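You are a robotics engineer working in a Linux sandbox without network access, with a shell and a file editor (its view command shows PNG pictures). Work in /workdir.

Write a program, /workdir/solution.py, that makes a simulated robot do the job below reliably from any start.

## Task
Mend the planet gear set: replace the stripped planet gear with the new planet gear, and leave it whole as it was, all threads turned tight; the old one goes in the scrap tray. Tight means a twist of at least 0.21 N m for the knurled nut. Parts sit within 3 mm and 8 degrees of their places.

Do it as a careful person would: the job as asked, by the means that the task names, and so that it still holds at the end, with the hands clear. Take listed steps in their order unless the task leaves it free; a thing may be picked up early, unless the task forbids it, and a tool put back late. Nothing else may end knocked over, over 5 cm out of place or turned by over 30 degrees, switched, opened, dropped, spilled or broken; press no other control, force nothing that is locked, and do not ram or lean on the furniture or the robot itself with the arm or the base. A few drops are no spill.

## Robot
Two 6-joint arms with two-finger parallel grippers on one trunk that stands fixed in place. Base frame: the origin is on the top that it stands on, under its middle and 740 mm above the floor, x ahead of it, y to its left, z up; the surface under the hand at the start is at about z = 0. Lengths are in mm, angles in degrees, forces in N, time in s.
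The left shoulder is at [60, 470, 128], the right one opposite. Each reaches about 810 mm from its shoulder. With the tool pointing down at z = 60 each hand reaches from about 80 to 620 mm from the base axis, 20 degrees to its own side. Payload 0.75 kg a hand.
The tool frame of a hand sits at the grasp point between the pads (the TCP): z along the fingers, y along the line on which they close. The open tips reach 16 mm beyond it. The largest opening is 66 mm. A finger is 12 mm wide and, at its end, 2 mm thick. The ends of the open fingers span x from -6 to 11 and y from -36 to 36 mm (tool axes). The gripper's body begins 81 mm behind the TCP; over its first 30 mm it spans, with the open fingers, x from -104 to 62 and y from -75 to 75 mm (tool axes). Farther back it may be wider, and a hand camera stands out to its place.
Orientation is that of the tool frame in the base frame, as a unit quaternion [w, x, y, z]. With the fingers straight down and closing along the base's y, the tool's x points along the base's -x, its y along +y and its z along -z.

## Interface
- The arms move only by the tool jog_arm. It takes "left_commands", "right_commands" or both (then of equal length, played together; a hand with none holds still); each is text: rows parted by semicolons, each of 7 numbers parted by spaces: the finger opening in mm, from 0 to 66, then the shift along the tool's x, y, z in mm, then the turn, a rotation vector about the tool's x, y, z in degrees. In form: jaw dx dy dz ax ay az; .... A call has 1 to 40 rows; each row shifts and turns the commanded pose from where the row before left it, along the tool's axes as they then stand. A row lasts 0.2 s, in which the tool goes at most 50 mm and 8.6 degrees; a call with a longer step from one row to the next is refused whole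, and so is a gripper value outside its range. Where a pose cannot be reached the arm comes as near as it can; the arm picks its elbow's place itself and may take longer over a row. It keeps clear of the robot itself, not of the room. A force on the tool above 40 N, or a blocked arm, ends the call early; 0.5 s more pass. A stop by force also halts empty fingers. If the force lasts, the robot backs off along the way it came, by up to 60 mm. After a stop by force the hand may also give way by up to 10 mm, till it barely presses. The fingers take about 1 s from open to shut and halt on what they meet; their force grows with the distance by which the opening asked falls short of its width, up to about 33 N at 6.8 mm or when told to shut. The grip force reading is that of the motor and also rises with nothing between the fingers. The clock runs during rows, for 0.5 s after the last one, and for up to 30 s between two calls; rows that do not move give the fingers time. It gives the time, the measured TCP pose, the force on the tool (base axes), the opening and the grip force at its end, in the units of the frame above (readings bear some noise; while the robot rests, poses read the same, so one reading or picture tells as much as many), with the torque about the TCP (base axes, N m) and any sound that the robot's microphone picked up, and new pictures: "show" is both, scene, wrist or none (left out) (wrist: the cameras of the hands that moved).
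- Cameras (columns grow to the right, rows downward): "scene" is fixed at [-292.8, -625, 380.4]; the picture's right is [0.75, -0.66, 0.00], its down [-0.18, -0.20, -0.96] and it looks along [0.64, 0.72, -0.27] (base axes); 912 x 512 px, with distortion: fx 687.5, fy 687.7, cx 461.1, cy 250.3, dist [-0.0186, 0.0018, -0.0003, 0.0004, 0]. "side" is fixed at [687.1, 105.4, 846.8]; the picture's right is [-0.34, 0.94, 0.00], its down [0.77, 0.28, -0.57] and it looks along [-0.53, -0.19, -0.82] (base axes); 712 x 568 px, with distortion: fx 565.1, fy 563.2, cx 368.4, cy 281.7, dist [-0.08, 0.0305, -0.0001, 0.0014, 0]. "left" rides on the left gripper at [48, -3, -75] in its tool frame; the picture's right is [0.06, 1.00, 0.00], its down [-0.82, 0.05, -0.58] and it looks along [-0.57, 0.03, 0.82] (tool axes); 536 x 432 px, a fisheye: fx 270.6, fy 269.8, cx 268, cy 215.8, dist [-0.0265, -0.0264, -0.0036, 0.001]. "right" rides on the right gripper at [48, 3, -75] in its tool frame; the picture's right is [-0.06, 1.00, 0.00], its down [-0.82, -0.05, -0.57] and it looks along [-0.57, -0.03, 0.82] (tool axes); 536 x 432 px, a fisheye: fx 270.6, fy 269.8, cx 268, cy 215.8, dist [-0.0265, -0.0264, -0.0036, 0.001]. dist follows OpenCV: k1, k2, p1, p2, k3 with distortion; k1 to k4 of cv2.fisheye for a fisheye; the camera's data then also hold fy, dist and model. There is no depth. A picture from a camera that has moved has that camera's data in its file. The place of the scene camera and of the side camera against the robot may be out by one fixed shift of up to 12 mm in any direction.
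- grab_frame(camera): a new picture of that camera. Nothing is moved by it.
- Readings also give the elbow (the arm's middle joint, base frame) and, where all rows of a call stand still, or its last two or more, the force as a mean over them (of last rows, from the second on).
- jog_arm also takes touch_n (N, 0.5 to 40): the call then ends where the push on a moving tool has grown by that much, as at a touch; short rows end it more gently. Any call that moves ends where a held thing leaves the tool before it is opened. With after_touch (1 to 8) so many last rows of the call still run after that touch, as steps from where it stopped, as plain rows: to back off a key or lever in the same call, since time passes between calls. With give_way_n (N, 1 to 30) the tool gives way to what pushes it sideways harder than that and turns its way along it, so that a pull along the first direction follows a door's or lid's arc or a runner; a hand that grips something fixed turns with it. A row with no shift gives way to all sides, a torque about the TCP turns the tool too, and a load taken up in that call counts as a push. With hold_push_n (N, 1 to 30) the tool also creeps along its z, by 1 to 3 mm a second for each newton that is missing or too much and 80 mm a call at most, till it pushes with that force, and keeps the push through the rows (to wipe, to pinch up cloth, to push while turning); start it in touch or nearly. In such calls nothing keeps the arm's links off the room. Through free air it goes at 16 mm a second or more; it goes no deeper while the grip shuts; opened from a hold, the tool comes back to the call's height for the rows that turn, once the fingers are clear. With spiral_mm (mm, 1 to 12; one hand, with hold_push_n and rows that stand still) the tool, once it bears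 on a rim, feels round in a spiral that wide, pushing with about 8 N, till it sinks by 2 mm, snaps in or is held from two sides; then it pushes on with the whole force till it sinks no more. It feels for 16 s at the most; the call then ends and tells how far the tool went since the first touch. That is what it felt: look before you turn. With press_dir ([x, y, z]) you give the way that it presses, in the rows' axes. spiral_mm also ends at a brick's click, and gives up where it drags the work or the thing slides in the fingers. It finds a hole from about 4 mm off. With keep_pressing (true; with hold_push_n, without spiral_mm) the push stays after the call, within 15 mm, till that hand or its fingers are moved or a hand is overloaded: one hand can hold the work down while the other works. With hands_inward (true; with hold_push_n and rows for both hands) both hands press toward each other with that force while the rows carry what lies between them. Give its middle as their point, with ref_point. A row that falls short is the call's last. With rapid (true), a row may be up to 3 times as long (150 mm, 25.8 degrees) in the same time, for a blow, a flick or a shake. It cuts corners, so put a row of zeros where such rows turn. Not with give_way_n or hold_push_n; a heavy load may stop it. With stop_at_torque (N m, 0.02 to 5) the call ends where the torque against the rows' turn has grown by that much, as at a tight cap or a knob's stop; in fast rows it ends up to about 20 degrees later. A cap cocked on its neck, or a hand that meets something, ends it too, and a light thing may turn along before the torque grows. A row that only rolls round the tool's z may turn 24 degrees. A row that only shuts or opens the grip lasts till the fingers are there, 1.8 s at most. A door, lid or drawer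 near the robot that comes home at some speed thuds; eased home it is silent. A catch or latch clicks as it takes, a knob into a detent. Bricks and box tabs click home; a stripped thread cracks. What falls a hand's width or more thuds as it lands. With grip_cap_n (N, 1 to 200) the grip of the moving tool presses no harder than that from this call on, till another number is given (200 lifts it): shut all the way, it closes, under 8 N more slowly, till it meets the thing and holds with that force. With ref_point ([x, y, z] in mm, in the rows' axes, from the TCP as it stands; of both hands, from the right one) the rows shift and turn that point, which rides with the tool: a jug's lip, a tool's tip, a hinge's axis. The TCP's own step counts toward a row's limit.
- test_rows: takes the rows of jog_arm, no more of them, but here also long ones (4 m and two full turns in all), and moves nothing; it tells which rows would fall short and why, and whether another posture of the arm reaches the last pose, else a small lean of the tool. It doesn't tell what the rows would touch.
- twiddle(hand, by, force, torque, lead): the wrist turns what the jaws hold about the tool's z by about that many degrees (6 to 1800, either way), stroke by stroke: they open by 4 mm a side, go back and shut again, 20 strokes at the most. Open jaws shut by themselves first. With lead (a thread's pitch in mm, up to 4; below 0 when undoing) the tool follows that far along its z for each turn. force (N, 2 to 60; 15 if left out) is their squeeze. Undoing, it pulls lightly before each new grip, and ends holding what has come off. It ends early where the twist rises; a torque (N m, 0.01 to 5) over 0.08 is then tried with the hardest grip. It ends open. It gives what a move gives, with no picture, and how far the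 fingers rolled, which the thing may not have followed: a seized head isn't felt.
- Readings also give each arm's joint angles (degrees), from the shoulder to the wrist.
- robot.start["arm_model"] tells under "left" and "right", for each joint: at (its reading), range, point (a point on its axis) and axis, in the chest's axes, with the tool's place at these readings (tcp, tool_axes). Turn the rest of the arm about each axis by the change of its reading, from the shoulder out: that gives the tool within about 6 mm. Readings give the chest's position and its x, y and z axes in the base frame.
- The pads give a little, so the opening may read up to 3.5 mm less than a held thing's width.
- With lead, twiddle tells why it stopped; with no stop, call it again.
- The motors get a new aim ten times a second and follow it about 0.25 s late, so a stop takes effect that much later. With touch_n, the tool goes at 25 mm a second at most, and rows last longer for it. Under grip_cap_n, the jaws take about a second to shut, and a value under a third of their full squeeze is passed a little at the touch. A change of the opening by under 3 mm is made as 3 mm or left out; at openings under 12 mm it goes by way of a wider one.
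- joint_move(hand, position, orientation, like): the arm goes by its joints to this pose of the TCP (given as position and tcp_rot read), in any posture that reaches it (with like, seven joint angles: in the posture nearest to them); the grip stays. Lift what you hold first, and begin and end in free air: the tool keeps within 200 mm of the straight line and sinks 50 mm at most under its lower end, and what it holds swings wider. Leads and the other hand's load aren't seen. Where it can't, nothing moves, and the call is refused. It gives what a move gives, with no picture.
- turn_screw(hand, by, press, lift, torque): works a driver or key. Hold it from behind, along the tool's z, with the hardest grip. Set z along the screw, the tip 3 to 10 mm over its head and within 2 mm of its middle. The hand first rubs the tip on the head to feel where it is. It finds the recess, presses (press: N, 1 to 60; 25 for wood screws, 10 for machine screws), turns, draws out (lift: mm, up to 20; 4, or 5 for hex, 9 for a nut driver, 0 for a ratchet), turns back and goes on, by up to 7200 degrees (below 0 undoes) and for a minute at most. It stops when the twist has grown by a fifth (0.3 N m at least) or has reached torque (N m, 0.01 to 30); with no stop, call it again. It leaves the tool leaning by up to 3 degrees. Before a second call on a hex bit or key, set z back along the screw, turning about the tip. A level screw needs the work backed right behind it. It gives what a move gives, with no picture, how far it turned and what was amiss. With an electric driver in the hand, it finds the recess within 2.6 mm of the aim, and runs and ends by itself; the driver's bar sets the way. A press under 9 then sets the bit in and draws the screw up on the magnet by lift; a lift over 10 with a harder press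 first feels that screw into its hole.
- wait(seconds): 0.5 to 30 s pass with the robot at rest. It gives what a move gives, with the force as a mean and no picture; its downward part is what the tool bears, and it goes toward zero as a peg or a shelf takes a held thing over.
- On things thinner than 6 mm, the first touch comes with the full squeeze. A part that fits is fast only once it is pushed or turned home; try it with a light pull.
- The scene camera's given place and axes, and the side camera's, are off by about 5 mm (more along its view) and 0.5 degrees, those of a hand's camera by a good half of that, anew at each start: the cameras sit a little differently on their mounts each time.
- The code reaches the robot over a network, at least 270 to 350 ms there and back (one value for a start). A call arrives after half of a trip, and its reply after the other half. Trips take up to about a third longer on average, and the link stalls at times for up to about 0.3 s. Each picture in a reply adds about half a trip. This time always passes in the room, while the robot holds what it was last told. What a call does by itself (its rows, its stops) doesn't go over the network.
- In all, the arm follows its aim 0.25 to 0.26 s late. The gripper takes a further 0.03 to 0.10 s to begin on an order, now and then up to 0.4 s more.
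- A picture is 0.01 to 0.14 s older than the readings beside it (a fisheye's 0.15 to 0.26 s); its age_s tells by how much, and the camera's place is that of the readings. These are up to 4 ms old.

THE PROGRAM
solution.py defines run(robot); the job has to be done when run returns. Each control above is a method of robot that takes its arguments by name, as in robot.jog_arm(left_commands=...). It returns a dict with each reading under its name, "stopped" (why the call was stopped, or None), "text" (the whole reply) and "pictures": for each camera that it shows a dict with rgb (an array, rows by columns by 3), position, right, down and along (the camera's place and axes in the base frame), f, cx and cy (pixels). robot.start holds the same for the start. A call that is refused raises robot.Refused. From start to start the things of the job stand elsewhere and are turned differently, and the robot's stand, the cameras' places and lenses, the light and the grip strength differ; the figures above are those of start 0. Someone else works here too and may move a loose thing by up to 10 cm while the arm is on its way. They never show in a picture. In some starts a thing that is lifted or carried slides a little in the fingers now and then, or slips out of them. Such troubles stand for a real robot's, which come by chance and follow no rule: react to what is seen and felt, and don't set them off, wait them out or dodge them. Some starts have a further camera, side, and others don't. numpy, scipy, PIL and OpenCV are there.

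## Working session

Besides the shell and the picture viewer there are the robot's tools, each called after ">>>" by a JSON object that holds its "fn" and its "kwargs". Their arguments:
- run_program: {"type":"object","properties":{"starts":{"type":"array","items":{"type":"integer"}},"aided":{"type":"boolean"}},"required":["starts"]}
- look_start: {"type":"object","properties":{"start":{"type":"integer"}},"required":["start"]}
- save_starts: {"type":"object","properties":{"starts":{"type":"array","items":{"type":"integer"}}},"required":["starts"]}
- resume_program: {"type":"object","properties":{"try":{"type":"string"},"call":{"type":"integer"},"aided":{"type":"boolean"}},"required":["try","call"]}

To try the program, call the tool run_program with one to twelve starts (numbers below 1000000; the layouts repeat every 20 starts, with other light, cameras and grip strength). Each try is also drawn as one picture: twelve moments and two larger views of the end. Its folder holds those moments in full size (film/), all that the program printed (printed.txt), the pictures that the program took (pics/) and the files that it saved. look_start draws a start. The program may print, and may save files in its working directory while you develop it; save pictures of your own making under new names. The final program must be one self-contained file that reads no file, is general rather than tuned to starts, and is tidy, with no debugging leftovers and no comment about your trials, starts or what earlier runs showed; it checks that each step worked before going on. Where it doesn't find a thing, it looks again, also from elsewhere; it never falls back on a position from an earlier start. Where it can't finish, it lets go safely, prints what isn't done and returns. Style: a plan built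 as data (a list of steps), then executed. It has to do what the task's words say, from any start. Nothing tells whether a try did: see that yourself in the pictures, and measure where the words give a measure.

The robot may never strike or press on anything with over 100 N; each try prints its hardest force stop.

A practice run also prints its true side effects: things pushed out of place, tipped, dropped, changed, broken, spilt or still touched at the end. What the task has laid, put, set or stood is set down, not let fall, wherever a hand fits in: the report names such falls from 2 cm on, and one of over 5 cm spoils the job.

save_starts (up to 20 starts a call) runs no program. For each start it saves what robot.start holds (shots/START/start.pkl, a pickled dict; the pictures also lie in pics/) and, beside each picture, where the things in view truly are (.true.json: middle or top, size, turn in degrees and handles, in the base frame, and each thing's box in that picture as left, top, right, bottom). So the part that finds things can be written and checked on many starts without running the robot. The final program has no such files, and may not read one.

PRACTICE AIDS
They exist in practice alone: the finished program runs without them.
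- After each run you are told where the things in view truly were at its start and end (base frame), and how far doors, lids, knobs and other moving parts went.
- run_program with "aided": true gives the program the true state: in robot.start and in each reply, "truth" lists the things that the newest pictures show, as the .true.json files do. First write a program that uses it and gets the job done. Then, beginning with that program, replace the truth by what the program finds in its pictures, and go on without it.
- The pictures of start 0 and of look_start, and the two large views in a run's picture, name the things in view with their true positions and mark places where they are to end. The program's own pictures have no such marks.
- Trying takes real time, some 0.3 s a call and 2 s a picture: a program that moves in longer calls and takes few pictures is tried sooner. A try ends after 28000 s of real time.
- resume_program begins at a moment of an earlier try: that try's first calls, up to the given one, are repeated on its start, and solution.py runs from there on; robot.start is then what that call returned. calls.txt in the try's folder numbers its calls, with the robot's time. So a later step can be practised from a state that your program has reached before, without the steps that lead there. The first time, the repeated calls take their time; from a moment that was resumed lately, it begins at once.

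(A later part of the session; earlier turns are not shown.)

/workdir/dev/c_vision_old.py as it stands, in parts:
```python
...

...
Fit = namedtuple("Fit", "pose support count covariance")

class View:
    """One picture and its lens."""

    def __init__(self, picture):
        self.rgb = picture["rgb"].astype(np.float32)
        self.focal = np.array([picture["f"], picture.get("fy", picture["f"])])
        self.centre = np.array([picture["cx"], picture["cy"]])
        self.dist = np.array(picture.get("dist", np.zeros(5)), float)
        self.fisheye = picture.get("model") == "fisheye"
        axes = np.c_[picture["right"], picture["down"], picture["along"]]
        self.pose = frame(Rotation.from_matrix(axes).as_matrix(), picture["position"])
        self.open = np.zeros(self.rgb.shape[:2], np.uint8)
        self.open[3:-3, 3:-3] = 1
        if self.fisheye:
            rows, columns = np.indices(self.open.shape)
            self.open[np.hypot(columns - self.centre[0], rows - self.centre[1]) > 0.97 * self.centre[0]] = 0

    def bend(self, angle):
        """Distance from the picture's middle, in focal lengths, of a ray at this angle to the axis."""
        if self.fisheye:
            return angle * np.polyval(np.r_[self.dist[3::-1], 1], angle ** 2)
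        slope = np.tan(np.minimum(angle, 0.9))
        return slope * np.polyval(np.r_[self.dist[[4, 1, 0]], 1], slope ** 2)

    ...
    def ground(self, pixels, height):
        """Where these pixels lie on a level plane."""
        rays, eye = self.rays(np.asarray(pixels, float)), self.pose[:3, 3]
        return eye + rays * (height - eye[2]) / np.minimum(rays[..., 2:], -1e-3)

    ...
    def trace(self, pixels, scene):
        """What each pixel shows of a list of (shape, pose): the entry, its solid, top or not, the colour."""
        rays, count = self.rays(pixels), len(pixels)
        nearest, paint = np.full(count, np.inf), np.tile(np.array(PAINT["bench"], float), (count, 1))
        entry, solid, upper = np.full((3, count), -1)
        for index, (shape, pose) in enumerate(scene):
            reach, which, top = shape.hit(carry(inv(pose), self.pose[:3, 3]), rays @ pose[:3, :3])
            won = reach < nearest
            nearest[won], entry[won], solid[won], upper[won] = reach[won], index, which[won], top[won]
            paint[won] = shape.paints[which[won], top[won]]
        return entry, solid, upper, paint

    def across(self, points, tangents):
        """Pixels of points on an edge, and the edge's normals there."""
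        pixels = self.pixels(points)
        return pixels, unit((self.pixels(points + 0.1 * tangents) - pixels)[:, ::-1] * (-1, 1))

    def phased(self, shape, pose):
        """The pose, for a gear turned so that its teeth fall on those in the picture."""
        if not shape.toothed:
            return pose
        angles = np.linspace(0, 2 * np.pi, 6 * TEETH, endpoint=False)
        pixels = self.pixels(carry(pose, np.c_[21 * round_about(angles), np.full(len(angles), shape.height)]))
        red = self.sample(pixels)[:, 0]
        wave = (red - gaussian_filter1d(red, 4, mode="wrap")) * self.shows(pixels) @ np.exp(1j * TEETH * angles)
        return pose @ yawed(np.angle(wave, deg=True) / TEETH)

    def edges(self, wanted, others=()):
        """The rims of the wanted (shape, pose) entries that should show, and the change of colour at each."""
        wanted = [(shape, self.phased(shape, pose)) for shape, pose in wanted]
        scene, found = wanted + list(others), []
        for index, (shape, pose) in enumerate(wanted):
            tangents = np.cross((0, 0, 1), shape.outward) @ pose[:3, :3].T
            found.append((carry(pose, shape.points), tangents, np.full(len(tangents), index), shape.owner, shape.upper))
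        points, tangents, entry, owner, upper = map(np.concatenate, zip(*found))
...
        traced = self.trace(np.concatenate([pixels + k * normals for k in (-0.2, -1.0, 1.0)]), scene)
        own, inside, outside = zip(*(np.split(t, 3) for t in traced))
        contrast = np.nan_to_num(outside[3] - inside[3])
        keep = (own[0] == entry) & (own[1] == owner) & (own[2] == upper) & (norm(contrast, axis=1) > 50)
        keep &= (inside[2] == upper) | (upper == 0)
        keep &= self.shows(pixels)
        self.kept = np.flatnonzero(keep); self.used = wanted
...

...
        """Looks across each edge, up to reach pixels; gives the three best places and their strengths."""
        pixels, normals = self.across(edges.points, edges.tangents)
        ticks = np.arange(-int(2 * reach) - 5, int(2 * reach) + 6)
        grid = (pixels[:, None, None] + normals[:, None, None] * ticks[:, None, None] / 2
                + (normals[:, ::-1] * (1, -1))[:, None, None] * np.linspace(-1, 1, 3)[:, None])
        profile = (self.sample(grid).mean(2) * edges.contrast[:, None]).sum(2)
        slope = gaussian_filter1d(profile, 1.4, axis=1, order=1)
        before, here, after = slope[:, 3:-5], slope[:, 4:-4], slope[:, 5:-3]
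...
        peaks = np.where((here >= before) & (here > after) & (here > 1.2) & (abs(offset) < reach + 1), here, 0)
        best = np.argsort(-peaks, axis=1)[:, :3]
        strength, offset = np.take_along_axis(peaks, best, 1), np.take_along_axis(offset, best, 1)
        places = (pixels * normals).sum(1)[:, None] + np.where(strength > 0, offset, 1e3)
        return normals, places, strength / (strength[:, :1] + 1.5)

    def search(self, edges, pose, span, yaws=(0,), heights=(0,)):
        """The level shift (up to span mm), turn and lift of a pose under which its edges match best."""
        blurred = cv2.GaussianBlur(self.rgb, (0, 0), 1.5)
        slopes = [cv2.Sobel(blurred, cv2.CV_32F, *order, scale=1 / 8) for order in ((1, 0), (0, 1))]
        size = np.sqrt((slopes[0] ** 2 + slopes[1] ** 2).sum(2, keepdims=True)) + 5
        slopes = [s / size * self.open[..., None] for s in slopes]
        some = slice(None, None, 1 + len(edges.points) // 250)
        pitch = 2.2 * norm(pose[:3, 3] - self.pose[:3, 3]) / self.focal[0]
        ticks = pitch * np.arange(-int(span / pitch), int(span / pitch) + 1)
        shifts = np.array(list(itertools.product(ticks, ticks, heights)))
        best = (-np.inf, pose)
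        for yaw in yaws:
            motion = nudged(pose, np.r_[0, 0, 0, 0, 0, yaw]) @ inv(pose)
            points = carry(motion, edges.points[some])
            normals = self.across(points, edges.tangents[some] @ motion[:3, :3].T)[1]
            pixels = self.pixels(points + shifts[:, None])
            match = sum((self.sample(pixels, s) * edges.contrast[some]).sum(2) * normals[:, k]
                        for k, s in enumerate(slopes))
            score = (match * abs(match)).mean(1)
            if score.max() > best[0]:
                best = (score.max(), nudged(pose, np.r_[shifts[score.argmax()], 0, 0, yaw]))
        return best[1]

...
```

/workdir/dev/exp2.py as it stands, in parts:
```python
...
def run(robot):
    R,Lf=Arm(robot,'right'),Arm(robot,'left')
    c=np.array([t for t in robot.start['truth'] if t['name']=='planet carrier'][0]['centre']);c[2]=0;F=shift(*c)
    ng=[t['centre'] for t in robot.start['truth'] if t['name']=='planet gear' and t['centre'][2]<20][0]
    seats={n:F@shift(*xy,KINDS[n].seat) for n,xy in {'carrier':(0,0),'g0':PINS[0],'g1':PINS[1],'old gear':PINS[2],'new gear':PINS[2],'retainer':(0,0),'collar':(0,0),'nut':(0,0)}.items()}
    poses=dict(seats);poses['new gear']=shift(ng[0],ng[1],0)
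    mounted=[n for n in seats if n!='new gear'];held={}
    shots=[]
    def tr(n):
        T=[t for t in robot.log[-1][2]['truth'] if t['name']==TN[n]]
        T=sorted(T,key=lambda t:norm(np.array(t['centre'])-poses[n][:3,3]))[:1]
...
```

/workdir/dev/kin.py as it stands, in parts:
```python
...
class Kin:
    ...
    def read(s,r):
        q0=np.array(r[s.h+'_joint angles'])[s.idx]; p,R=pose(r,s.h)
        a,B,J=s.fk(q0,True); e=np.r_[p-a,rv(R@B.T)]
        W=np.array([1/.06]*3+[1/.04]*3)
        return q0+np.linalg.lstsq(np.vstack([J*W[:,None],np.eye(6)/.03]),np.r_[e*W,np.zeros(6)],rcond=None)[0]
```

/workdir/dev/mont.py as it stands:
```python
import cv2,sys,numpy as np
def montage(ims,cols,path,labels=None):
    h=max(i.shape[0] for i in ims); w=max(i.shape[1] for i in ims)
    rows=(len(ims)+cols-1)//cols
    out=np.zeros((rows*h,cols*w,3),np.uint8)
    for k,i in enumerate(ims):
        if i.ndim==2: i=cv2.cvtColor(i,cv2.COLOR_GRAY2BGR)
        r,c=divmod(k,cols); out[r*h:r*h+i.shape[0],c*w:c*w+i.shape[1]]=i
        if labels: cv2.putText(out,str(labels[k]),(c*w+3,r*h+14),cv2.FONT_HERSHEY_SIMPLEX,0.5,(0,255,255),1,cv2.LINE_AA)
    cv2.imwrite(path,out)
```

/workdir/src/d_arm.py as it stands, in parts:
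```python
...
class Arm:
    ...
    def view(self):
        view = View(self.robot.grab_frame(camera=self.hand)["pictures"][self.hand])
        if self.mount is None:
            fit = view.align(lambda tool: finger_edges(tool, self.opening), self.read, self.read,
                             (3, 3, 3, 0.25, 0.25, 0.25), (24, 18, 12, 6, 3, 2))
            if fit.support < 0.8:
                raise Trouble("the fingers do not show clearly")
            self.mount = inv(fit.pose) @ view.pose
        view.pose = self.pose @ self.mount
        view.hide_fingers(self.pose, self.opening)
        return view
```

```bash
cd /workdir && cp src/b_model.py dev/b_model_D.py && cp src/c_vision.py dev/c_vision_old.py && cat > src/a_geom.py <<'E'
"""Mends a planet gear set: strips it down, swaps the stripped gear for the new one and builds it up again.

The parts are found and followed by laying simple solid models on the pictures. The bolted-down gear set
also serves as the landmark against which the arms' readings are corrected.
Lengths are in mm and angles in degrees; a pose is a 4 x 4 matrix in the base frame.
"""
import itertools
from collections import namedtuple
from functools import cached_property

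import cv2
import numpy as np
from numpy.linalg import inv, norm
from scipy.ndimage import binary_opening, distance_transform_edt, gaussian_filter1d, maximum_filter
from scipy.spatial.transform import Rotation

# ---------------------------------------------------------------- geometry


def frame(rotation=np.eye(3), position=(0, 0, 0)):
    pose = np.eye(4)
    pose[:3, :3], pose[:3, 3] = rotation, position
    return pose


def shift(x=0.0, y=0.0, z=0.0):
    return frame(position=(x, y, z))


def raised(pose, by):
    return shift(z=by) @ pose


def at_height(pose, height):
    return raised(pose, height - pose[2, 3])


def turn(vector):
    return Rotation.from_rotvec(np.array(vector, float), degrees=True).as_matrix()


def turn_of(rotation):
    return Rotation.from_matrix(rotation[:3, :3]).as_rotvec(degrees=True)


def yawed(angle):
    return frame(turn((0, 0, angle)))


def yaw_of(pose):
    return np.degrees(np.arctan2(-pose[0, 1], pose[1, 1]))


def tilt_of(pose):
    return np.degrees(np.arccos(min(1.0, abs(pose[2, 2]))))


def levelled(pose):
    return shift(*pose[:3, 3]) @ yawed(yaw_of(pose))


def bearing(vector):
    return np.degrees(np.arctan2(vector[1], vector[0]))


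def wrap(angle, period=360.0):
    return (angle + period / 2) % period - period / 2


def carry(pose, points):
    return np.asarray(points, float) @ pose[:3, :3].T + pose[:3, 3]


def nudged(pose, step):
    """The pose shifted by step[:3] and turned about its own origin by step[3:]."""
    return frame(turn(step[3:]) @ pose[:3, :3], pose[:3, 3] + step[:3])


def gap(goal, pose):
    """The step that nudges pose onto goal."""
    return np.r_[goal[:3, 3] - pose[:3, 3], turn_of(goal[:3, :3] @ pose[:3, :3].T)]


def apart(one, other):
    """The level distance between two poses."""
    return norm(one[:2, 3] - other[:2, 3])


def unit(vectors):
    return vectors / (norm(vectors, axis=-1, keepdims=True) + 1e-9)


def round_about(angles):
    """Level unit vectors at these angles (radians)."""
    return np.stack([np.cos(angles), np.sin(angles)], -1)


E
cat > src/b_model.py <<'E'
# ---------------------------------------------------------------- the parts

# Rough colours: only the direction of the change from one surface to the next is used.
PAINT = {
    "bench": (100, 155, 120), "plate": (40, 62, 92), "steel": (205, 205, 205), "race": (87, 87, 87),
    "carrier": (105, 102, 102), "black": (20, 20, 22), "flank": (30, 48, 40), "seal": (170, 50, 40),
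    "cream": (230, 220, 198), "cream teeth": (100, 115, 90), "brown": (145, 85, 40), "brown teeth": (50, 60, 40),
    "blue": (55, 100, 175), "navy": (30, 55, 100), "gold": (190, 145, 40), "brass": (130, 95, 15),
    "nut": (180, 180, 178), "knurl": (75, 105, 88), "red": (225, 70, 60), "dark red": (100, 35, 25),
}
# Hues that the pixels are sorted into, as the logarithms of red and of blue over green.
TINTS = {"green": (-0.45, -0.23), "pale": (0.03, -0.06), "blue": (-0.48, 0.38), "yellow": (0.22, -0.8),
         "brown": (0.42, -0.47), "red": (0.75, -0.15)}

# An upright cylinder (size: its radius) or block (size: half its length and width, and its turn).
Solid = namedtuple("Solid", "x y size foot top face wall toothed", defaults=(None, False))
PIN_CIRCLE = 34.0
PIN_ANGLES = (0, 120, 240)
PINS = PIN_CIRCLE * round_about(np.radians(PIN_ANGLES))
TEETH = 28
TOOTH_RADII = (22.5, 21.0, 19.3)  # at the tip, halfway up and at the root


def mark(x, y, radius, height, paint, layer=1):
    """A patch on a top face; higher layers cover lower ones."""
    return Solid(x, y, radius, height, height + 0.01 * layer, paint)


def placed(solids, x, y, z):
    return [s._replace(x=s.x + x, y=s.y + y, foot=s.foot + z, top=s.top + z) for s in solids]


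def carrier_solids():
    solids = [Solid(0, 0, (55.8, 55.8, 0), 0, 8.1, "plate", "plate"), Solid(0, 0, 40, 8.1, 32, "black", "black"),
              Solid(0, 0, 49, 32, 44.4, "carrier", "flank"),
              mark(0, 0, 47, 44.4, "black"), mark(0, 0, 45.4, 44.4, "carrier", 2),
              Solid(0, 0, 8.5, 44.4, 61, None), Solid(0, 0, 6, 61, 94, None)]
    for x, y in itertools.product((-46, 46), repeat=2):
        solids += [Solid(x, y, 6.4, 8.1, 9.3, "steel", "plate"), Solid(x, y, 4.6, 9.3, 13, None)]
    for x, y in PINS:
        solids += [Solid(x, y, 8.1, 44.4, 46, "gold", "carrier"),
                   Solid(x, y, 4, 46, 59.5, None), Solid(x, y, 2.5, 59.5, 66.5, None)]
    return solids


def gear_solids(paint, toothed=True):
    return [Solid(0, 0, TOOTH_RADII[0 if toothed else 1], 0, 14, paint, paint + " teeth", toothed),
            mark(0, 0, 10.86, 14, "race"), mark(0, 0, 9.29, 14, "seal", 2), mark(0, 0, 6.93, 14, "race", 3)]


def retainer_solids():
    solids = [Solid(0, 0, 12, 0, 12, "blue", "navy"), mark(0, 0, 6.5, 12, None)]
    for (x, y), angle in zip(PINS, PIN_ANGLES):
        solids += [Solid(x / 2, y / 2, (PIN_CIRCLE / 2, 6.05, angle), 0, 3, "blue", "navy"),
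                   Solid(x, y, 7.85, 0, 3, "blue", "navy"), mark(x, y, 3.2, 3, None)]
    return solids


def collar_solids():
    return [Solid(0, 0, 10.5, 0.7, 9.5, "brass", "brass"), mark(0, 0, 6.5, 9.5, None)]


def nut_solids():
    return [Solid(0, 0, 14.75, 0, 11, "nut", "knurl"), mark(0, 0, 6.25, 11, "flank")]


def gear_set_solids():
    gears = [solid for x, y in PINS for solid in placed(gear_solids("cream", False), x, y, 46)]
    stack = placed(retainer_solids(), 0, 0, 61) + placed(collar_solids(), 0, 0, 73) + placed(nut_solids(), 0, 0, 84)
    return carrier_solids() + gears + stack


def tray_solids():
    return [Solid(0, 0, (60, 75, 0), 28, 35, "red", "dark red"), Solid(0, 0, (52, 67, 0), 0, 28, "red", "dark red")]


class Shape:
    """Solids that move as one, with points along their rims. A paint of None hides but is not looked for."""

    def __init__(self, solids):
        self.solids = solids
        self.height = max(s.top for s in solids)
        self.toothed = solids[0].toothed
        self.paints = np.array([[PAINT.get(p, (np.nan,) * 3) for p in (s.wall, s.face)] for s in solids])
        rims = [(np.c_[xy, np.full(len(xy), z)], np.c_[out, np.zeros(len(xy))],
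                 np.full(len(xy), index), np.full(len(xy), upper))
                for index, solid in enumerate(solids) if solid.face
                for xy, out in [self.outline(solid)]
                for z, upper in ((solid.top, 1), (solid.foot, 0)) if upper or (solid.wall and not solid.toothed)]
        self.points, self.outward, self.owner, self.upper = map(np.concatenate, zip(*rims))
        self.radius = norm(self.points[:, :2], axis=1).max()

    @staticmethod
    def outline(solid):
        """Points round a solid, seen from above, and the outward direction at each."""
        middle = np.array([solid.x, solid.y])
        if solid.toothed:
            tip, half, root = TOOTH_RADII
            radius, lean = np.tile([(tip, half, root, half), (0, 1.2, 0, -1.2)], TEETH)
            angles = np.linspace(0, 2 * np.pi, 4 * TEETH, endpoint=False)
            return radius[:, None] * round_about(angles), round_about(angles + lean)
        if np.isscalar(solid.size):
            out = round_about(np.linspace(0, 2 * np.pi, 12 * int(1.4 + solid.size / 5.3), endpoint=False))
            return middle + solid.size * out, out
        half, axes = solid.size[:2], turn((0, 0, solid.size[2]))[:2, :2].T
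        sides = [(middle + sign * half[k] * axes[k] + along * half[1 - k] * axes[1 - k], sign * axes[k])
                 for k in (0, 1) for sign in (-1, 1) for along in np.linspace(-0.9, 0.9, int(half[1 - k] / 1.83))]
        return tuple(map(np.array, zip(*sides)))

    def hit(self, eye, rays):
        """For each ray: how far off it meets this shape, which solid, and whether on its top."""
        def slab(low, high, start, way):
            a, b = (low - start) / (way + 1e-12), (high - start) / (way + 1e-12)
            return np.minimum(a, b), np.maximum(a, b)

        flat = rays[:, :2]
        square = (flat ** 2).sum(1) + 1e-18
        ranges, tops = [], []
        for solid in self.solids:
            start = eye[:2] - (solid.x, solid.y)
            if np.isscalar(solid.size):
                middle = -(flat @ start) / square
                chord = middle ** 2 - (start @ start - solid.size ** 2) / square
                half = np.sign(chord) * np.sqrt(abs(chord))
                enter, leave = middle - half, middle + half
            else:
                axes = turn((0, 0, solid.size[2]))[:2, :2].T
                (a, b), (c, d) = (slab(-h, h, start @ axis, flat @ axis) for h, axis in zip(solid.size, axes))
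                enter, leave = np.maximum(a, c), np.minimum(b, d)
            above, below = slab(solid.foot, solid.top, eye[2], rays[:, 2])
            first = np.maximum(enter, above)
            ranges.append(np.where((first < np.minimum(leave, below)) & (first > 0), first, np.inf))
            tops.append(above > enter)
            if solid.toothed:
                x, y = (start + flat * above[:, None]).T
                phase = abs(wrap(np.arctan2(y, x) * TEETH / (2 * np.pi), 1))
                tops[-1] &= np.hypot(x, y) < np.interp(phase, (0.12, 0.25, 0.33), TOOTH_RADII)
        which, each = np.argmin(ranges, 0), np.arange(len(rays))
        return np.array(ranges)[which, each], which, np.array(tops)[which, each].astype(int)


# How a thing looks: its shape, the hues of its main face, and the turns under which it is looked for.
Looks = namedtuple("Looks", "shape tints turns")
TOOTH_TURNS = np.arange(-2, 2) * 90 / TEETH
SOUND_GEAR = Looks(Shape(gear_solids("cream")), ("pale",), TOOTH_TURNS)
LOOKS = {
    "gear set": Looks(Shape(gear_set_solids()), ("blue",), np.arange(-180, 180, 7.5)),
    "carrier": Looks(Shape(carrier_solids()), ("blue",), (0,)),
    "second gear": SOUND_GEAR, "third gear": SOUND_GEAR, "new gear": SOUND_GEAR,
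    "old gear": Looks(Shape(gear_solids("brown")), ("brown", "yellow"), TOOTH_TURNS),
    "retainer": Looks(Shape(retainer_solids()), ("blue",), np.arange(-60, 60, 5)),
    "collar": Looks(Shape(collar_solids()), ("yellow", "brown"), (0,)),
    "nut": Looks(Shape(nut_solids()), ("pale",), (0,)),
    "tray": Looks(Shape(tray_solids()), ("red",), np.arange(-90, 90, 5)),
}

# How a part is handled: the height of its seat, the top of the pin or stud that it slides on, its width in
# the fingers, how far over its foot the fingertips hold it, and how far along the tool's x its axis then lies.
Part = namedtuple("Part", "seat entry width tips offset")
GEAR = Part(46.0, 67.0, 43.0, 3.0, 2.0)
PARTS = {"old gear": GEAR, "new gear": GEAR, "retainer": Part(61.0, 96.0, 23.0, 5.0, 2.0),
         "collar": Part(73.5, 96.0, 20.0, 2.0, 2.0), "nut": Part(83.5, 96.0, 29.0, 2.0, 0.0)}
THREAD_PITCH = 1.5
THREAD_START = 92.3  # the height of the nut's foot where its thread takes hold

# A finger's outline as the hand's camera sees it (tool axes, y from the pad outward).
FINGER = np.array([(17.2, 21.7, -30), (7.9, 2.15, 16), (7.9, 0, 16), (-1.9, 0, 16), (-18.6, 4.6, -30)])
FINGER_ROOT = np.array([(-32, 8, -66), (0, 60, -66), (28, 60, -40), (22, 22, -36)])
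# Cuts through a finger: z, from x, to x, thickness.
FINGER_CUTS = ((16, -3, 9, 2), (6, -6, 11, 7), (-10, -12, 14, 14), (-30, -19, 18, 22), (-50, -28, 26, 42))


def hand_points(opening):
    """Points on the underside of the hand, in tool axes."""
    fingers = [(x, side * (opening / 2 + y), z) for z, back, front, thick in FINGER_CUTS for side in (1, -1)
               for x in np.linspace(back, front, 4) for y in np.linspace(0, thick, 3)]
    camera = itertools.product((30, 50, 70), (-20, 0, 20), (-60,))
    body = itertools.product(np.linspace(-104, 62, 9), np.linspace(-75, 75, 9), (-81,))
    return np.array([*fingers, *camera, *body], float)


E
cat > src/c_vision.py <<'E'
# ---------------------------------------------------------------- seeing

Edges = namedtuple("Edges", "points tangents contrast")
Fit = namedtuple("Fit", "pose support count covariance")


class View:
    """One picture and its lens."""

    def __init__(self, picture):
        self.rgb = picture["rgb"].astype(np.float32)
        self.focal = np.array([picture["f"], picture.get("fy", picture["f"])])
        self.centre = np.array([picture["cx"], picture["cy"]])
        self.dist = np.array(picture.get("dist", np.zeros(5)), float)
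        self.fisheye = picture.get("model") == "fisheye"
        axes = np.c_[picture["right"], picture["down"], picture["along"]]
        self.pose = frame(Rotation.from_matrix(axes).as_matrix(), picture["position"])
        self.open = np.zeros(self.rgb.shape[:2], np.uint8)
        self.open[3:-3, 3:-3] = 1
        if self.fisheye:
            rows, columns = np.indices(self.open.shape)
            self.open[np.hypot(columns - self.centre[0], rows - self.centre[1]) > 0.97 * self.centre[0]] = 0

    def bend(self, angle):
        """Distance from the picture's middle, in focal lengths, of a ray at this angle to the axis."""
        if self.fisheye:
            return angle * np.polyval(np.r_[self.dist[3::-1], 1], angle ** 2)
        slope = np.tan(np.minimum(angle, 0.9))
        return slope * np.polyval(np.r_[self.dist[[4, 1, 0]], 1], slope ** 2)

    def pixels(self, points):
        seen = carry(inv(self.pose), points)
        off = np.hypot(seen[..., :1], seen[..., 1:2]) + 1e-9
        angle = np.minimum(np.arctan2(off, seen[..., 2:]), 1.45)
        return self.centre + self.focal * seen[..., :2] * (self.bend(angle) / off)

    def rays(self, pixels):
        flat = (pixels - self.centre) / self.focal
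        angles = np.linspace(0, 1.45 if self.fisheye else 0.9, 800)
        angle = np.interp(norm(flat, axis=-1, keepdims=True), self.bend(angles), angles)
        return np.concatenate([unit(flat) * np.sin(angle), np.cos(angle)], -1) @ self.pose[:3, :3].T

    def ground(self, pixels, height):
        """Where these pixels lie on a level plane."""
        rays, eye = self.rays(np.asarray(pixels, float)), self.pose[:3, 3]
        return eye + rays * (height - eye[2]) / np.minimum(rays[..., 2:], -1e-3)

    def pixel_size(self, point):
        return norm(point - self.pose[:3, 3]) / self.focal[0]

    def sample(self, pixels, image):
        grid = pixels.astype(np.float32).reshape(len(pixels), -1, 2)
        blend = cv2.INTER_NEAREST if image.dtype == np.uint8 else cv2.INTER_LINEAR
        return cv2.remap(image, grid, None, blend).reshape(pixels.shape[:-1] + image.shape[2:])

    def shows(self, pixels):
        return self.sample(pixels, self.open) > 0

    def hide_fingers(self, tool, opening):
        for side in (1, -1):
            outline = (np.r_[FINGER, FINGER_ROOT, FINGER[:1]] + (0, opening / 2, 0)) * (1, side, 1)
            dense = np.concatenate([np.linspace(a, b, 6) for a, b in zip(outline, outline[1:])])
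            polygon = [self.pixels(carry(tool, dense)).round().astype(np.int32)]
            cv2.fillPoly(self.open, polygon, 0)
            cv2.polylines(self.open, polygon, True, 0, 7)

    @cached_property
    def hues(self):
        """Each pixel's place in TINTS, or -1 where it is too dark; the bench shows the colour cast."""
        smooth = cv2.GaussianBlur(self.rgb, (0, 0), 0.8) + 8
        tint = np.log(smooth[..., ::2] / smooth[..., 1:2])
        bench = (norm(tint - TINTS["green"], axis=2) < 0.25) & (smooth[..., 1] > 70)
        if bench.any():
            tint = tint - np.median(tint[bench], axis=0) + TINTS["green"]
        hues = np.argmin([norm(tint - centre, axis=2) for centre in TINTS.values()], axis=0)
        return np.where(smooth.max(2) < np.where(hues < 2, 68, 36), -1, hues)

    def tinted(self, *tints):
        return np.isin(self.hues, [list(TINTS).index(tint) for tint in tints]) * self.open

    @cached_property
    def slopes(self):
        """The picture's change along its rows and its columns, evened out in strength."""
        blurred = cv2.GaussianBlur(self.rgb, (0, 0), 1.5)
        slopes = [cv2.Sobel(blurred, cv2.CV_32F, *order, scale=1 / 8) for order in ((1, 0), (0, 1))]
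        size = np.sqrt((slopes[0] ** 2 + slopes[1] ** 2).sum(2, keepdims=True)) + 5
        return [slope / size * self.open[..., None] for slope in slopes]

    def trace(self, pixels, scene):
        """What each pixel shows of a list of (shape, pose): the entry, its solid, top or not, the colour."""
        rays, count = self.rays(pixels), len(pixels)
        nearest, paint = np.full(count, np.inf), np.tile(np.array(PAINT["bench"], float), (count, 1))
        entry, solid, upper = np.full((3, count), -1)
        for index, (shape, pose) in enumerate(scene):
            reach, which, top = shape.hit(carry(inv(pose), self.pose[:3, 3]), rays @ pose[:3, :3])
            won = reach < nearest
            nearest[won], entry[won], solid[won], upper[won] = reach[won], index, which[won], top[won]
            paint[won] = shape.paints[which[won], top[won]]
        return entry, solid, upper, paint

    def across(self, points, tangents):
        """Pixels of points on an edge, and the edge's normals there."""
        pixels = self.pixels(points)
        return pixels, unit((self.pixels(points + 0.1 * tangents) - pixels)[:, ::-1] * (-1, 1))

    def phased(self, shape, pose):
        """The pose, for a gear turned so that its teeth fall on those in the picture."""
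        if not shape.toothed:
            return pose
        angles = np.linspace(0, 2 * np.pi, 6 * TEETH, endpoint=False)
        ring = np.c_[TOOTH_RADII[1] * round_about(angles), np.full(len(angles), shape.height)]
        pixels = self.pixels(carry(pose, ring))
        red = self.sample(pixels, self.rgb)[:, 0]
        wave = (red - gaussian_filter1d(red, 4, mode="wrap")) * self.shows(pixels) @ np.exp(1j * TEETH * angles)
        return pose @ yawed(np.angle(wave, deg=True) / TEETH)

    def edges(self, wanted, others):
        """The rims of the wanted (shape, pose) entries that should show, and the change of colour at each."""
        wanted = [(shape, self.phased(shape, pose)) for shape, pose in wanted]
        rims = [(carry(pose, shape.points), np.cross((0, 0, 1), shape.outward) @ pose[:3, :3].T,
                 np.full(len(shape.owner), index), shape.owner, shape.upper)
                for index, (shape, pose) in enumerate(wanted)]
        points, tangents, entry, owner, upper = map(np.concatenate, zip(*rims))
        pixels, normals = self.across(points, tangents)
        traced = self.trace(np.concatenate([pixels + k * normals for k in (-0.2, -1.0, 1.0)]), wanted + others)
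        own, inside, outside = zip(*(np.split(t, 3) for t in traced))
        contrast = np.nan_to_num(outside[3] - inside[3])
        keep = (own[0] == entry) & (own[1] == owner) & (own[2] == upper) & (norm(contrast, axis=1) > 50)
        keep &= ((inside[2] == upper) | (upper == 0)) & self.shows(pixels)
        return Edges(points[keep], tangents[keep], unit(contrast[keep]))

    def scan(self, edges, reach):
        """Looks across each edge, up to reach pixels; gives the three best places and their strengths."""
        pixels, normals = self.across(edges.points, edges.tangents)
        ticks = np.arange(-int(2 * reach) - 5, int(2 * reach) + 6)
        grid = (pixels[:, None, None] + normals[:, None, None] * ticks[:, None, None] / 2
                + (normals[:, ::-1] * (1, -1))[:, None, None] * np.linspace(-1, 1, 3)[:, None])
        profile = (self.sample(grid, self.rgb).mean(2) * edges.contrast[:, None]).sum(2)
        slope = gaussian_filter1d(profile, 1.4, axis=1, order=1)
        before, here, after = slope[:, 3:-5], slope[:, 4:-4], slope[:, 5:-3]
        offset = (ticks[4:-4] + 0.5 * (before - after) / np.minimum(before - 2 * here + after, -1e-6)) / 2
        peaks = np.where((here >= before) & (here > after) & (here > 1.2) & (abs(offset) < reach + 1), here, 0)
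        best = np.argsort(-peaks, axis=1)[:, :3]
        strength, offset = np.take_along_axis(peaks, best, 1), np.take_along_axis(offset, best, 1)
        places = (pixels * normals).sum(1)[:, None] + np.where(strength > 0, offset, 1e3)
        return normals, places, strength / (strength[:, :1] + 1.5)

    def search(self, edges, pose, span, yaws=(0,), heights=(0,)):
        """The level shift (up to span mm), turn and lift of a pose under which its edges match best."""
        if len(edges.points) < 12:
            return pose
        points, tangents, contrast = (values[::1 + len(values) // 200] for values in edges)
        pitch = max(2.2 * self.pixel_size(points.mean(0)), span / 60)
        ticks = pitch * np.arange(-int(span / pitch), int(span / pitch) + 1)
        shifts = np.array([(x, y, 0) for x in ticks for y in ticks if np.hypot(x, y) <= span])
        best = (-np.inf, pose)
        for yaw, height in itertools.product(yaws, heights):
            turned = nudged(pose, np.r_[0, 0, height, 0, 0, yaw])
            moved = carry(turned @ inv(pose), points)
            normals = self.across(moved, tangents @ turn((0, 0, yaw)).T)[1]
            pixels = self.pixels(moved + shifts[:, None])
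            match = sum(np.einsum("spc,pc->sp", self.sample(pixels, slope), contrast * normals[:, [k]])
                        for k, slope in enumerate(self.slopes))
            score = (match * abs(match)).mean(1)
            if score.max() > best[0]:
                best = (score.max(), shift(*shifts[score.argmax()]) @ turned)
        return best[1]

    def align(self, edges_at, start, expected, doubt, reaches=(6, 4, 2.5, 2)):
        """Moves a pose till its edges lie on the picture's.

        doubt (mm and degrees, along the expected pose's axes) ties it to the expected pose.
        """
        axes = np.kron(np.eye(2), expected[:3, :3])
        pose, prior = start, axes / np.square(doubt) @ axes.T
        for reach in reaches:
            edges = edges_at(pose)
            if len(edges.points) < 10:
                return Fit(expected, 0.0, 0, inv(prior))
            normals, places, strength = self.scan(edges, reach)
            own = carry(inv(pose), edges.points)

            def along(candidate):
                return (self.pixels(carry(candidate, own)) * normals).sum(1)

            slopes = np.array([along(nudged(pose, 0.05 * e)) - along(pose) for e in np.eye(6)]).T / 0.05
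            for width in np.geomspace(0.7 * reach, max(0.6, 0.25 * reach), 6):
                misses = places - along(pose)[:, None]
                weights = strength / (1 + (misses / width) ** 2) ** 2
                miss, weight = (np.take_along_axis(a, weights.argmax(1)[:, None], 1)[:, 0] for a in (misses, weights))
                weighted = slopes.T * weight / 0.8 ** 2
                firmness = weighted @ slopes + prior
                pose = nudged(pose, np.linalg.solve(firmness, weighted @ miss + prior @ gap(expected, pose)))
        good = abs(miss) < 1
        self.debug = (self.pixels(carry(pose, own)), normals, miss, good)  # DEV
        return Fit(pose, good.mean(), good.sum(), inv(firmness))

    def likeness(self, looks, pose, others):
        """From 0 to 1: how far a thing's face has its hue here, and the bench around it that of the bench."""
        outline = self.pixels(carry(pose, looks.shape.points * (1.3, 1.3, 1)))
        pixels = np.array(list(itertools.product(*np.linspace(outline.min(0), outline.max(0), 40).T)))
        entry, _, _, paint = self.trace(pixels, [(looks.shape, pose)] + others)
        face = self.shows(pixels) & (entry == 0) & (paint == looks.shape.paints[0, 1]).all(1)
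        bench = self.shows(pixels) & (entry < 0)
        hued, green = (self.sample(pixels, self.tinted(*tints)) for tints in (looks.tints, ["green"]))
        return min(hued[face].sum() / (face.sum() + 5), 1.3 * (green[bench].sum() + 60) / (bench.sum() + 60))

    def patches(self, looks):
        """Where on the bench there are patches of a thing's hue and of about its size, the likeliest first."""
        count, _, stats, middles = cv2.connectedComponentsWithStats(self.tinted(*looks.tints))
        found = []
        for (_, _, width, height, area), middle in zip(stats[1:], middles[1:]):
            place = self.ground(middle, looks.shape.solids[0].top * 0.8)
            share = max(width, height) * self.pixel_size(place) / (2 * looks.shape.radius)
            if area > 15 and 0.25 < share < 2.5 and place[0] > -50 and norm(place) < 700:
                found.append((abs(np.log(share)), tuple(place[:2])))
        return [place for _, place in sorted(found)[:10]]


def finger_edges(tool, opening):
    points, tangents = [], []
    for side, (first, last, count) in itertools.product((1, -1), ((0, 1, 16), (2, 3, 8), (3, 4, 16))):
        a, b = (FINGER[[first, last]] + (0, opening / 2, 0)) * (1, side, 1)
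        points += [a + (b - a) * k for k in np.linspace(0.15, 0.88, count)]
        tangents += [side * unit(b - a)] * count
    contrast = unit(np.subtract(PAINT["bench"], PAINT["black"]))
    return Edges(carry(tool, points), np.array(tangents) @ tool[:3, :3].T, np.tile(contrast, (len(points), 1)))


E
cat > dev/lib.py <<'E'
import sys,pickle,glob,time,json
sys.path.insert(0,'/workdir/dev')
for f in ('a_geom','b_model','c_vision','d_arm','e_job'):
    try: exec(compile(open(f'/workdir/src/{f}.py').read(),f'/workdir/src/{f}.py','exec'))
    except FileNotFoundError: pass
from mont import montage
np.set_printoptions(suppress=True,linewidth=200,precision=2)
def crop(rgb,c,w,size=500):
    s=size/w;o=np.array(c)-w/2
    return cv2.warpAffine(rgb[:,:,::-1].astype(np.uint8),np.array([[s,0,-s*o[0]],[0,s,-s*o[1]]]),(size,size),flags=cv2.INTER_CUBIC)
def draw(v,dbg=None,size=400):
    dbg=dbg or [v.debug]
    allp=np.concatenate([d[0] for d in dbg]);c=(allp.min(0)+allp.max(0))/2; w=(allp.max(0)-allp.min(0)).max()+20
    im=crop(v.rgb,c,w,size);s=size/w;o=c-w/2
    for px,n,m,g in dbg:
        for p,gg in zip(px,g): cv2.circle(im,tuple(int(x*16) for x in (p-o)*s),20,(0,255,255) if gg else (255,0,255),-1,cv2.LINE_AA,4)
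    return im
def load(run):
    run=sorted(glob.glob(f'/workdir/runs/*{run}'))[-1]
    st,log=pickle.load(open(f'{run}/log.pkl','rb'))
    sh=pickle.load(open(f'{run}/shots.pkl','rb'))
    for s in sh: s['pic']=list(log[s['call']-1][2]['pictures'].values())[0]
    return st,log,sh
def sview(s):
    v=View(s['pic']);v.pose=s['cam'];v.hide_fingers(s['tool'],s['opening']);return v
E
cat > /tmp/a.py <<'E'
exec(open('/workdir/dev/lib.py').read())
for k in range(int(sys.argv[1]),20,2):
    st=pickle.load(open(f'shots/{k}/start.pkl','rb'))
    T=sum((json.load(open(f))['things'] for f in glob.glob(f'shots/{k}/pics/*.true.json')),[])
    c=np.array([t['centre'] for t in T if t['name']=='planet carrier'][0])[:2]
    for cam in ('scene','side'):
        v=View(st['pictures'][cam]);L=LOOKS['gear set'];t0=time.time();out=[]
        ps=v.patches(L)
        for xy in ps[:4]:
            p=shift(*xy);ed=lambda p:v.edges([(L.shape,p)],[])
            best=None
            for q in range(0,360,30):
                pq=p@yawed(q);p1=v.search(ed(pq),pq,55,(-10,0,10));f=v.align(ed,p1,p1,(10,10,1.5,.7,.7,10),(4,2.5,2))
                if best is None or f.support>best.support: best=f
            f=best;lk=v.likeness(L,f.pose,[])
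            out.append(f"{(f.pose[:2,3]-c).round()} y{yaw_of(f.pose):.0f} s{f.support:.2f} l{lk:.2f}")
            if f.support>.6 and lk>.6: break
        print(k,cam,len(ps),out,round(time.time()-t0,1),flush=True)
E
export OMP_NUM_THREADS=1; python /tmp/a.py 0 > /tmp/o0 & OMP_NUM_THREADS=1 python /tmp/a.py 1 > /tmp/o1; wait; sort -n /tmp/o0 /tmp/o1
```

```text
0 scene 2 ['[ 7. 12.] y0 s0.79 l0.84'] 1.5
0 side 2 ['[0. 2.] y-0 s0.76 l0.69'] 1.1
1 scene 3 ['[-5. 10.] y-0 s0.76 l0.75'] 1.4
1 side 3 ['[-4.  1.] y0 s0.82 l0.74'] 1.0
2 scene 3 ['[8. 1.] y0 s0.82 l0.79'] 1.3
2 side 4 ['[ 7. -6.] y0 s0.85 l0.78'] 1.0
3 scene 3 ['[-1. -1.] y-0 s0.81 l0.56', '[379.  28.] y24 s0.29 l0.04', '[ 61. -54.] y-95 s0.27 l0.00'] 2.8
3 side 5 ['[0. 7.] y0 s0.80 l0.77'] 1.5
4 scene 3 ['[-6. -6.] y0 s0.78 l0.79'] 1.5
4 side 2 ['[-9. -7.] y0 s0.68 l0.75'] 1.4
5 scene 3 ['[ 3. 10.] y0 s0.73 l0.64'] 1.8
5 side 5 ['[-5. -6.] y0 s0.79 l0.81'] 1.4
6 scene 3 ['[-0. -7.] y0 s0.81 l0.81'] 1.3
6 side 4 ['[ 3. -2.] y-0 s0.78 l0.72'] 0.9
7 scene 3 ['[-17. -19.] y0 s0.72 l0.72'] 1.1
7 side 3 ['[-2. -5.] y0 s0.81 l0.77'] 1.0
8 scene 3 ['[-8. -6.] y-1 s0.75 l0.54', '[105.  52.] y-88 s0.31 l0.02', '[346.  30.] y-150 s0.36 l0.00'] 2.7
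8 side 3 ['[-1.  9.] y0 s0.81 l0.82'] 1.3
9 scene 3 ['[-2. -4.] y0 s0.81 l0.76'] 1.3
9 side 4 ['[-8. -7.] y0 s0.79 l0.78'] 1.3
10 scene 3 ['[ 6. 14.] y-0 s0.79 l0.66'] 1.4
10 side 4 ['[ 5. -0.] y0 s0.82 l0.79'] 1.1
11 scene 3 ['[6. 2.] y1 s0.85 l0.82'] 1.2
11 side 3 ['[-6.  6.] y-0 s0.83 l0.87'] 1.2
12 scene 3 ['[ -9. -11.] y0 s0.81 l0.81'] 1.7
12 side 3 ['[-2. -4.] y0 s0.79 l0.79'] 1.2
13 scene 3 ['[-3. -1.] y-0 s0.79 l0.78'] 1.4
13 side 3 ['[5. 2.] y0 s0.82 l0.87'] 1.1
14 scene 3 ['[ 8. -4.] y0 s0.81 l0.85'] 1.3
14 side 3 ['[ 2. -3.] y-0 s0.82 l0.82'] 1.2
15 scene 3 ['[ 1. -7.] y-0 s0.79 l0.77'] 1.5
15 side 3 ['[-15.   0.] y-0 s0.84 l0.79'] 0.9
16 scene 3 ['[ 2. 11.] y-0 s0.82 l0.78'] 1.3
16 side 3 ['[-1.  4.] y-0 s0.83 l0.74'] 0.7
17 scene 3 ['[ 4. 13.] y0 s0.78 l0.81'] 1.1
17 side 5 ['[-7. -3.] y-0 s0.83 l0.79'] 0.7
18 scene 2 ['[-0. 15.] y0 s0.80 l0.73'] 0.9
18 side 5 ['[10.  4.] y-0 s0.81 l0.83'] 1.3
19 scene 4 ['[-2. -6.] y0 s0.81 l0.58', '[221. 710.] y-150 s0.17 l0.37', '[  86. -116.] y77 s0.30 l0.01', '[ 347. -191.] y-56 s0.36 l0.00'] 3.7
19 side 4 ['[-2. -6.] y-0 s0.83 l0.74'] 0.9
```

```bash
cd /workdir && python - <<'E'
s=open('src/a_geom.py').read()
s=s.replace('''def apart(one, other):''','''def spread(doubts, pose=np.eye(4)):
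    """The covariance of a step that is in doubt by so much along and about the axes of a pose."""
    axes = np.kron(np.eye(2), pose[:3, :3])
    return axes * np.square(doubts) @ axes.T


def apart(one, other):''')
open('src/a_geom.py','w').write(s)
s=open('src/c_vision.py').read()
s=s.replace('''        """Moves a pose till its edges lie on the picture's.

        doubt (mm and degrees, along the expected pose's axes) ties it to the expected pose.
        """
        axes = np.kron(np.eye(2), expected[:3, :3])
        pose, prior = start, axes / np.square(doubt) @ axes.T
''','''        """Moves a pose till its edges lie on the picture's; doubt (a covariance) ties it to the expected one."""
        pose, prior = start, inv(doubt)
''').replace("Fit(expected, 0.0, 0, inv(prior))","Fit(expected, 0.0, 0, doubt)")
s=s.replace('''        count, _, stats, middles = cv2.connectedComponentsWithStats(self.tinted(*looks.tints))''','''        stats, middles = cv2.connectedComponentsWithStats(self.tinted(*looks.tints))[2:]''')
s=s.replace('''

def finger_edges(''','''
    def recognise(self, looks, guess, span, others):
        """The pose of a thing that lies level within span mm of the guess, or None."""
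        def edges_at(pose):
            return self.edges([(looks.shape, pose)], others)

        twists = np.unique(min(looks.period, 30) * np.linspace(-0.4, 0.4, 5))
        fits = []
        for yaw in np.arange(0, max(looks.period, 1), 30):
            start = guess @ yawed(wrap(yaw, max(looks.period, 1)))
            start = self.search(edges_at(start), start, span, twists)
            fits.append(self.align(edges_at, start, start, spread((10, 10, 1.5, 0.7, 0.7, 10)), (4, 2.5, 2)))
            if fits[-1].support > 0.85 and fits[-1].count > 40:
                break
        fit = max(fits, key=lambda f: f.support * f.count / (f.count + 10))
        if fit.support > 0.55 and fit.count >= 15 and self.likeness(looks, fit.pose, others) > 0.45:
            return fit.pose
        return None


def finger_edges(''')
open('src/c_vision.py','w').write(s)
s=open('src/b_model.py').read()
a=s.index('# How a thing looks');b=s.index('# How a part is handled')
s=s[:a]+'''# How a thing looks: its shape, the hues of its main face, and the turn after which it looks the same again.
Looks = namedtuple("Looks", "shape tints period")
SOUND_GEAR = Looks(Shape(gear_solids("cream")), ("pale",), 360 / TEETH)
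LOOKS = {
    "gear set": Looks(Shape(gear_set_solids()), ("blue",), 360),
    "carrier": Looks(Shape(carrier_solids()), ("blue",), 360),
    "second gear": SOUND_GEAR, "third gear": SOUND_GEAR, "new gear": SOUND_GEAR,
    "old gear": Looks(Shape(gear_solids("brown")), ("brown", "yellow"), 360 / TEETH),
    "retainer": Looks(Shape(retainer_solids()), ("blue",), 120),
    "collar": Looks(Shape(collar_solids()), ("yellow", "brown"), 0),
    "nut": Looks(Shape(nut_solids()), ("pale",), 0),
    "tray": Looks(Shape(tray_solids()), ("red",), 180),
}

'''+s[b:]
a=s.index('def tray_solids');b=s.index('class Shape')
s=s[:a]+'''def tray_solids():
    solids = [Solid(0, 0, (52, 67, 0), 0, 4, "red", "red")]
    for side, (reach, half, foot, top) in itertools.product((-1, 1), ((52, 1, 4, 31), (60, 4, 31, 35))):
        solids += [Solid(side * (reach - half), 0, (half, reach + 12, 0), foot, top, "red", "red"),
                   Solid(0, side * (reach + 15 - half), (reach - 3, half, 0), foot, top, "red", "red")]
    return solids


'''+s[b:]
s=s.replace('"red": (225, 70, 60), "dark red": (100, 35, 25),','"red": (170, 50, 40),')
open('src/b_model.py','w').write(s)
E
cat > src/d_arm.py <<'E'
# ---------------------------------------------------------------- the arms

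DOWN = frame(np.diag([-1.0, 1.0, -1.0]))
WIDE = 66.0
TIP = 16.0
ROLL_LIMIT = 160.0


class Trouble(Exception):
    """A step did not work out."""


class Chain:
    """The joints of one arm."""

    def __init__(self, start, hand):
        model, chest = start["arm_model"][hand], frame(np.transpose(start["chest axes"]), start["chest position"])
        self.used = [k for k, (low, high) in enumerate(model["range"]) if high > low]
        self.zero = np.array(model["at"])[self.used]
        self.points = carry(chest, model["point"])[self.used]
        self.axes = unit(np.array(model["axis"])[self.used] @ chest[:3, :3].T)
        self.tool = chest @ frame(np.transpose(model["tool_axes"]), model["tcp"])
        self.tool[:3, :3] = Rotation.from_matrix(self.tool[:3, :3]).as_matrix()
        self.shoulder, elbow, wrist = self.points[[1, 2, 4]]
        self.length = norm(elbow - self.shoulder) + norm(wrist - elbow)
        self.hand_length = norm(self.tool[:3, 3] - wrist)

    def forward(self, joints):
        """The tool's pose, and how it changes with each degree of each joint."""
        link, axes, points = np.eye(4), [], []
        for axis, point, rotation in zip(self.axes, self.points, turn(self.axes * (joints - self.zero)[:, None])):
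            axes.append(link[:3, :3] @ axis)
            points.append(carry(link, point))
            link = link @ frame(rotation, point - rotation @ point)
        tool = link @ self.tool
        return tool, np.c_[np.radians(np.cross(axes, tool[:3, 3] - points)), axes].T

    def inverse(self, pose, joints):
        for _ in range(80):
            tool, slopes = self.forward(joints)
            miss = gap(pose, tool)
            if abs(miss).max() < 0.005:
                return joints
            step = np.linalg.lstsq(slopes, miss, rcond=1e-4)[0]
            joints = joints + step / max(1, abs(step).max() / 10)
        raise Trouble("a place is out of the arm's reach")


class Arm:
    """One arm, with what it has learnt of its friction and of the error in its readings."""

    def __init__(self, robot, hand):
        self.robot, self.hand, self.chain = robot, hand, Chain(robot.start, hand)
        self.jaw = WIDE
        self.aim = None  # the commanded pose, where known
        self.mount = None  # the camera's pose in the tool frame
        self.sighting = None  # the readings when the tool's true pose was last seen
        self.lags = []
        self.errors, self.doubt = np.zeros(31), np.eye(31)
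        self.note(robot.start)

    def note(self, reply):
        w, x, y, z = reply[self.hand + "_tcp_rot"]
        self.reply, self.opening = reply, reply[self.hand + "_opening"]
        self.read = frame(Rotation.from_quat([x, y, z, w]).as_matrix(), reply[self.hand + "_position"])
        self.joints = self.chain.inverse(self.read, np.array(reply[self.hand + "_joint angles"])[self.chain.used])

    def error_terms(self, joints):
        """The readings' error is taken as a constant, joint offsets, a drift with position and a turn of it all."""
        tool, slopes = self.chain.forward(joints)
        offset = tool[:3, 3] - (200, 0, 100)
        drift = np.kron(offset / 100, np.diag([0.8] * 3 + [0.3] * 3))
        swing = np.r_[np.radians(np.cross((0, 0, 1), offset)), 0, 0, 1]
        return np.c_[np.diag([12.0] * 3 + [4.0] * 3), 0.7 * slopes, drift, swing]

    def learn(self, pose, covariance):
        """Takes in a sighting of where the tool truly is (a Kalman filter's update)."""
        if self.sighting is not None:
            self.doubt[:6, :6] += np.eye(6) * 0.05 ** 2 * (0.1 + norm(gap(self.read, self.sighting)) / 100)
        terms, noise = self.error_terms(self.joints), 6 * covariance + spread([0.15] * 3 + [0.12] * 3)
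        gain = self.doubt @ terms.T @ inv(terms @ self.doubt @ terms.T + noise)
        self.errors = self.errors + gain @ (gap(pose, self.read) - terms @ self.errors)
        self.doubt = self.doubt - gain @ terms @ self.doubt
        self.sighting = self.read

    @property
    def pose(self):
        return nudged(self.read, self.error_terms(self.joints) @ self.errors)

    @property
    def twist(self):
        """The torque against a clockwise turn, in N m."""
        return self.reply[self.hand + "_torque"][2]

    def heading(self, pose):
        """The yaw of the hand there, with its wrist unrolled."""
        return bearing(pose[:3, 3] - self.chain.shoulder)

    def roll_at(self, pose):
        return wrap(yaw_of(pose) - self.heading(pose))

    def strain(self, pose):
        """The share of its length that the arm needs for this place, with the fingers down."""
        return norm(pose[:3, 3] + (0, 0, self.chain.hand_length) - self.chain.shoulder) / self.chain.length

    def reaches(self, pose):
        return self.strain(pose) < 0.965 and norm(pose[:2, 3] - self.chain.shoulder[:2]) > 140

    def joints_for(self, pose):
        joints = self.joints
        for _ in range(3):
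            joints = wrap(self.chain.inverse(nudged(pose, -self.error_terms(joints) @ self.errors), joints))
        return joints

    def stretch(self, joints):
        return norm((self.chain.forward(joints)[0][:3, 3] - self.chain.shoulder)[:2]) / 460

    @staticmethod
    def usual_lead(stretch):
        return np.array([(-0.2, -2.55 * stretch, -0.65, -0.07, -0.3, -0.2),
                         (0.2, 0.5 - 0.8 * stretch, 0.2, 0.07, 0.22, 0.2)])

    def lead(self, joints, ways):
        """How far each joint's command has to run ahead when it turns up (1), down (-1) or rests (0)."""
        stretch = self.stretch(joints)
        total, weight = np.zeros((2, 6)), np.full((2, 6), 0.4)
        for age, (then, turned, surplus) in enumerate(reversed(self.lags[-80:])):
            share = 0.93 ** age * np.exp(-0.5 * ((then - stretch) / 0.15) ** 2) * np.array([turned < 0, turned > 0])
            total, weight = total + share * surplus, weight + share
        down, up = self.usual_lead(stretch) + total / weight
        return (up + down) / 2 + ways * (up - down) / 2

    def relax(self):
        """Commands the pose at which the arm rests, so that it presses on nothing and the command is known."""
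        aim = self.chain.forward(self.joints + self.lead(self.joints, 0))[0]
        x, y, z, w = Rotation.from_matrix(aim[:3, :3]).as_quat()
        self.note(self.robot.joint_move(hand=self.hand, position=aim[:3, 3].tolist(), orientation=[w, x, y, z],
                                        like=self.reply[self.hand + "_joint angles"]))
        self.aim = aim
        self.went_through()

    def went_through(self):
        """False after a stop on torque; any other stop is trouble."""
        reason = self.reply["stopped"]
        if reason:
            self.aim = None
            if "torque" not in reason:
                raise Trouble(reason)
        return not reason

    def play(self, aims, rest=1, **options):
        """Steps the command through these poses, a row each."""
        rows = []
        for aim in aims:
            step = inv(self.aim) @ aim
            rows.append([self.jaw, *step[:3, 3], *turn_of(step)])
            self.aim = aim
        rows += [[self.jaw] + [0] * 6] * rest
        for first in range(0, len(rows), 40):
            text = "; ".join(" ".join(f"{value:.4f}" for value in row) for row in rows[first:first + 40])
            self.note(self.robot.jog_arm(**{self.hand + "_commands": text}, **options))
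            if not self.went_through():
                return False
        return True

    def move(self, goal, pace=25.0, free=True):
        """Goes straight to a true pose, at pace mm a row. A free move touches nothing, and shows the friction."""
        if self.aim is None:
            self.relax()
        first, last = self.joints, self.joints_for(goal)
        start, end = (self.chain.forward(joints)[0][:3, 3] for joints in (first, last))
        count = int(np.ceil(max(1.5 * norm(end - start) / pace, abs(last - first)[[0, 3, 5]].sum() / 4.5,
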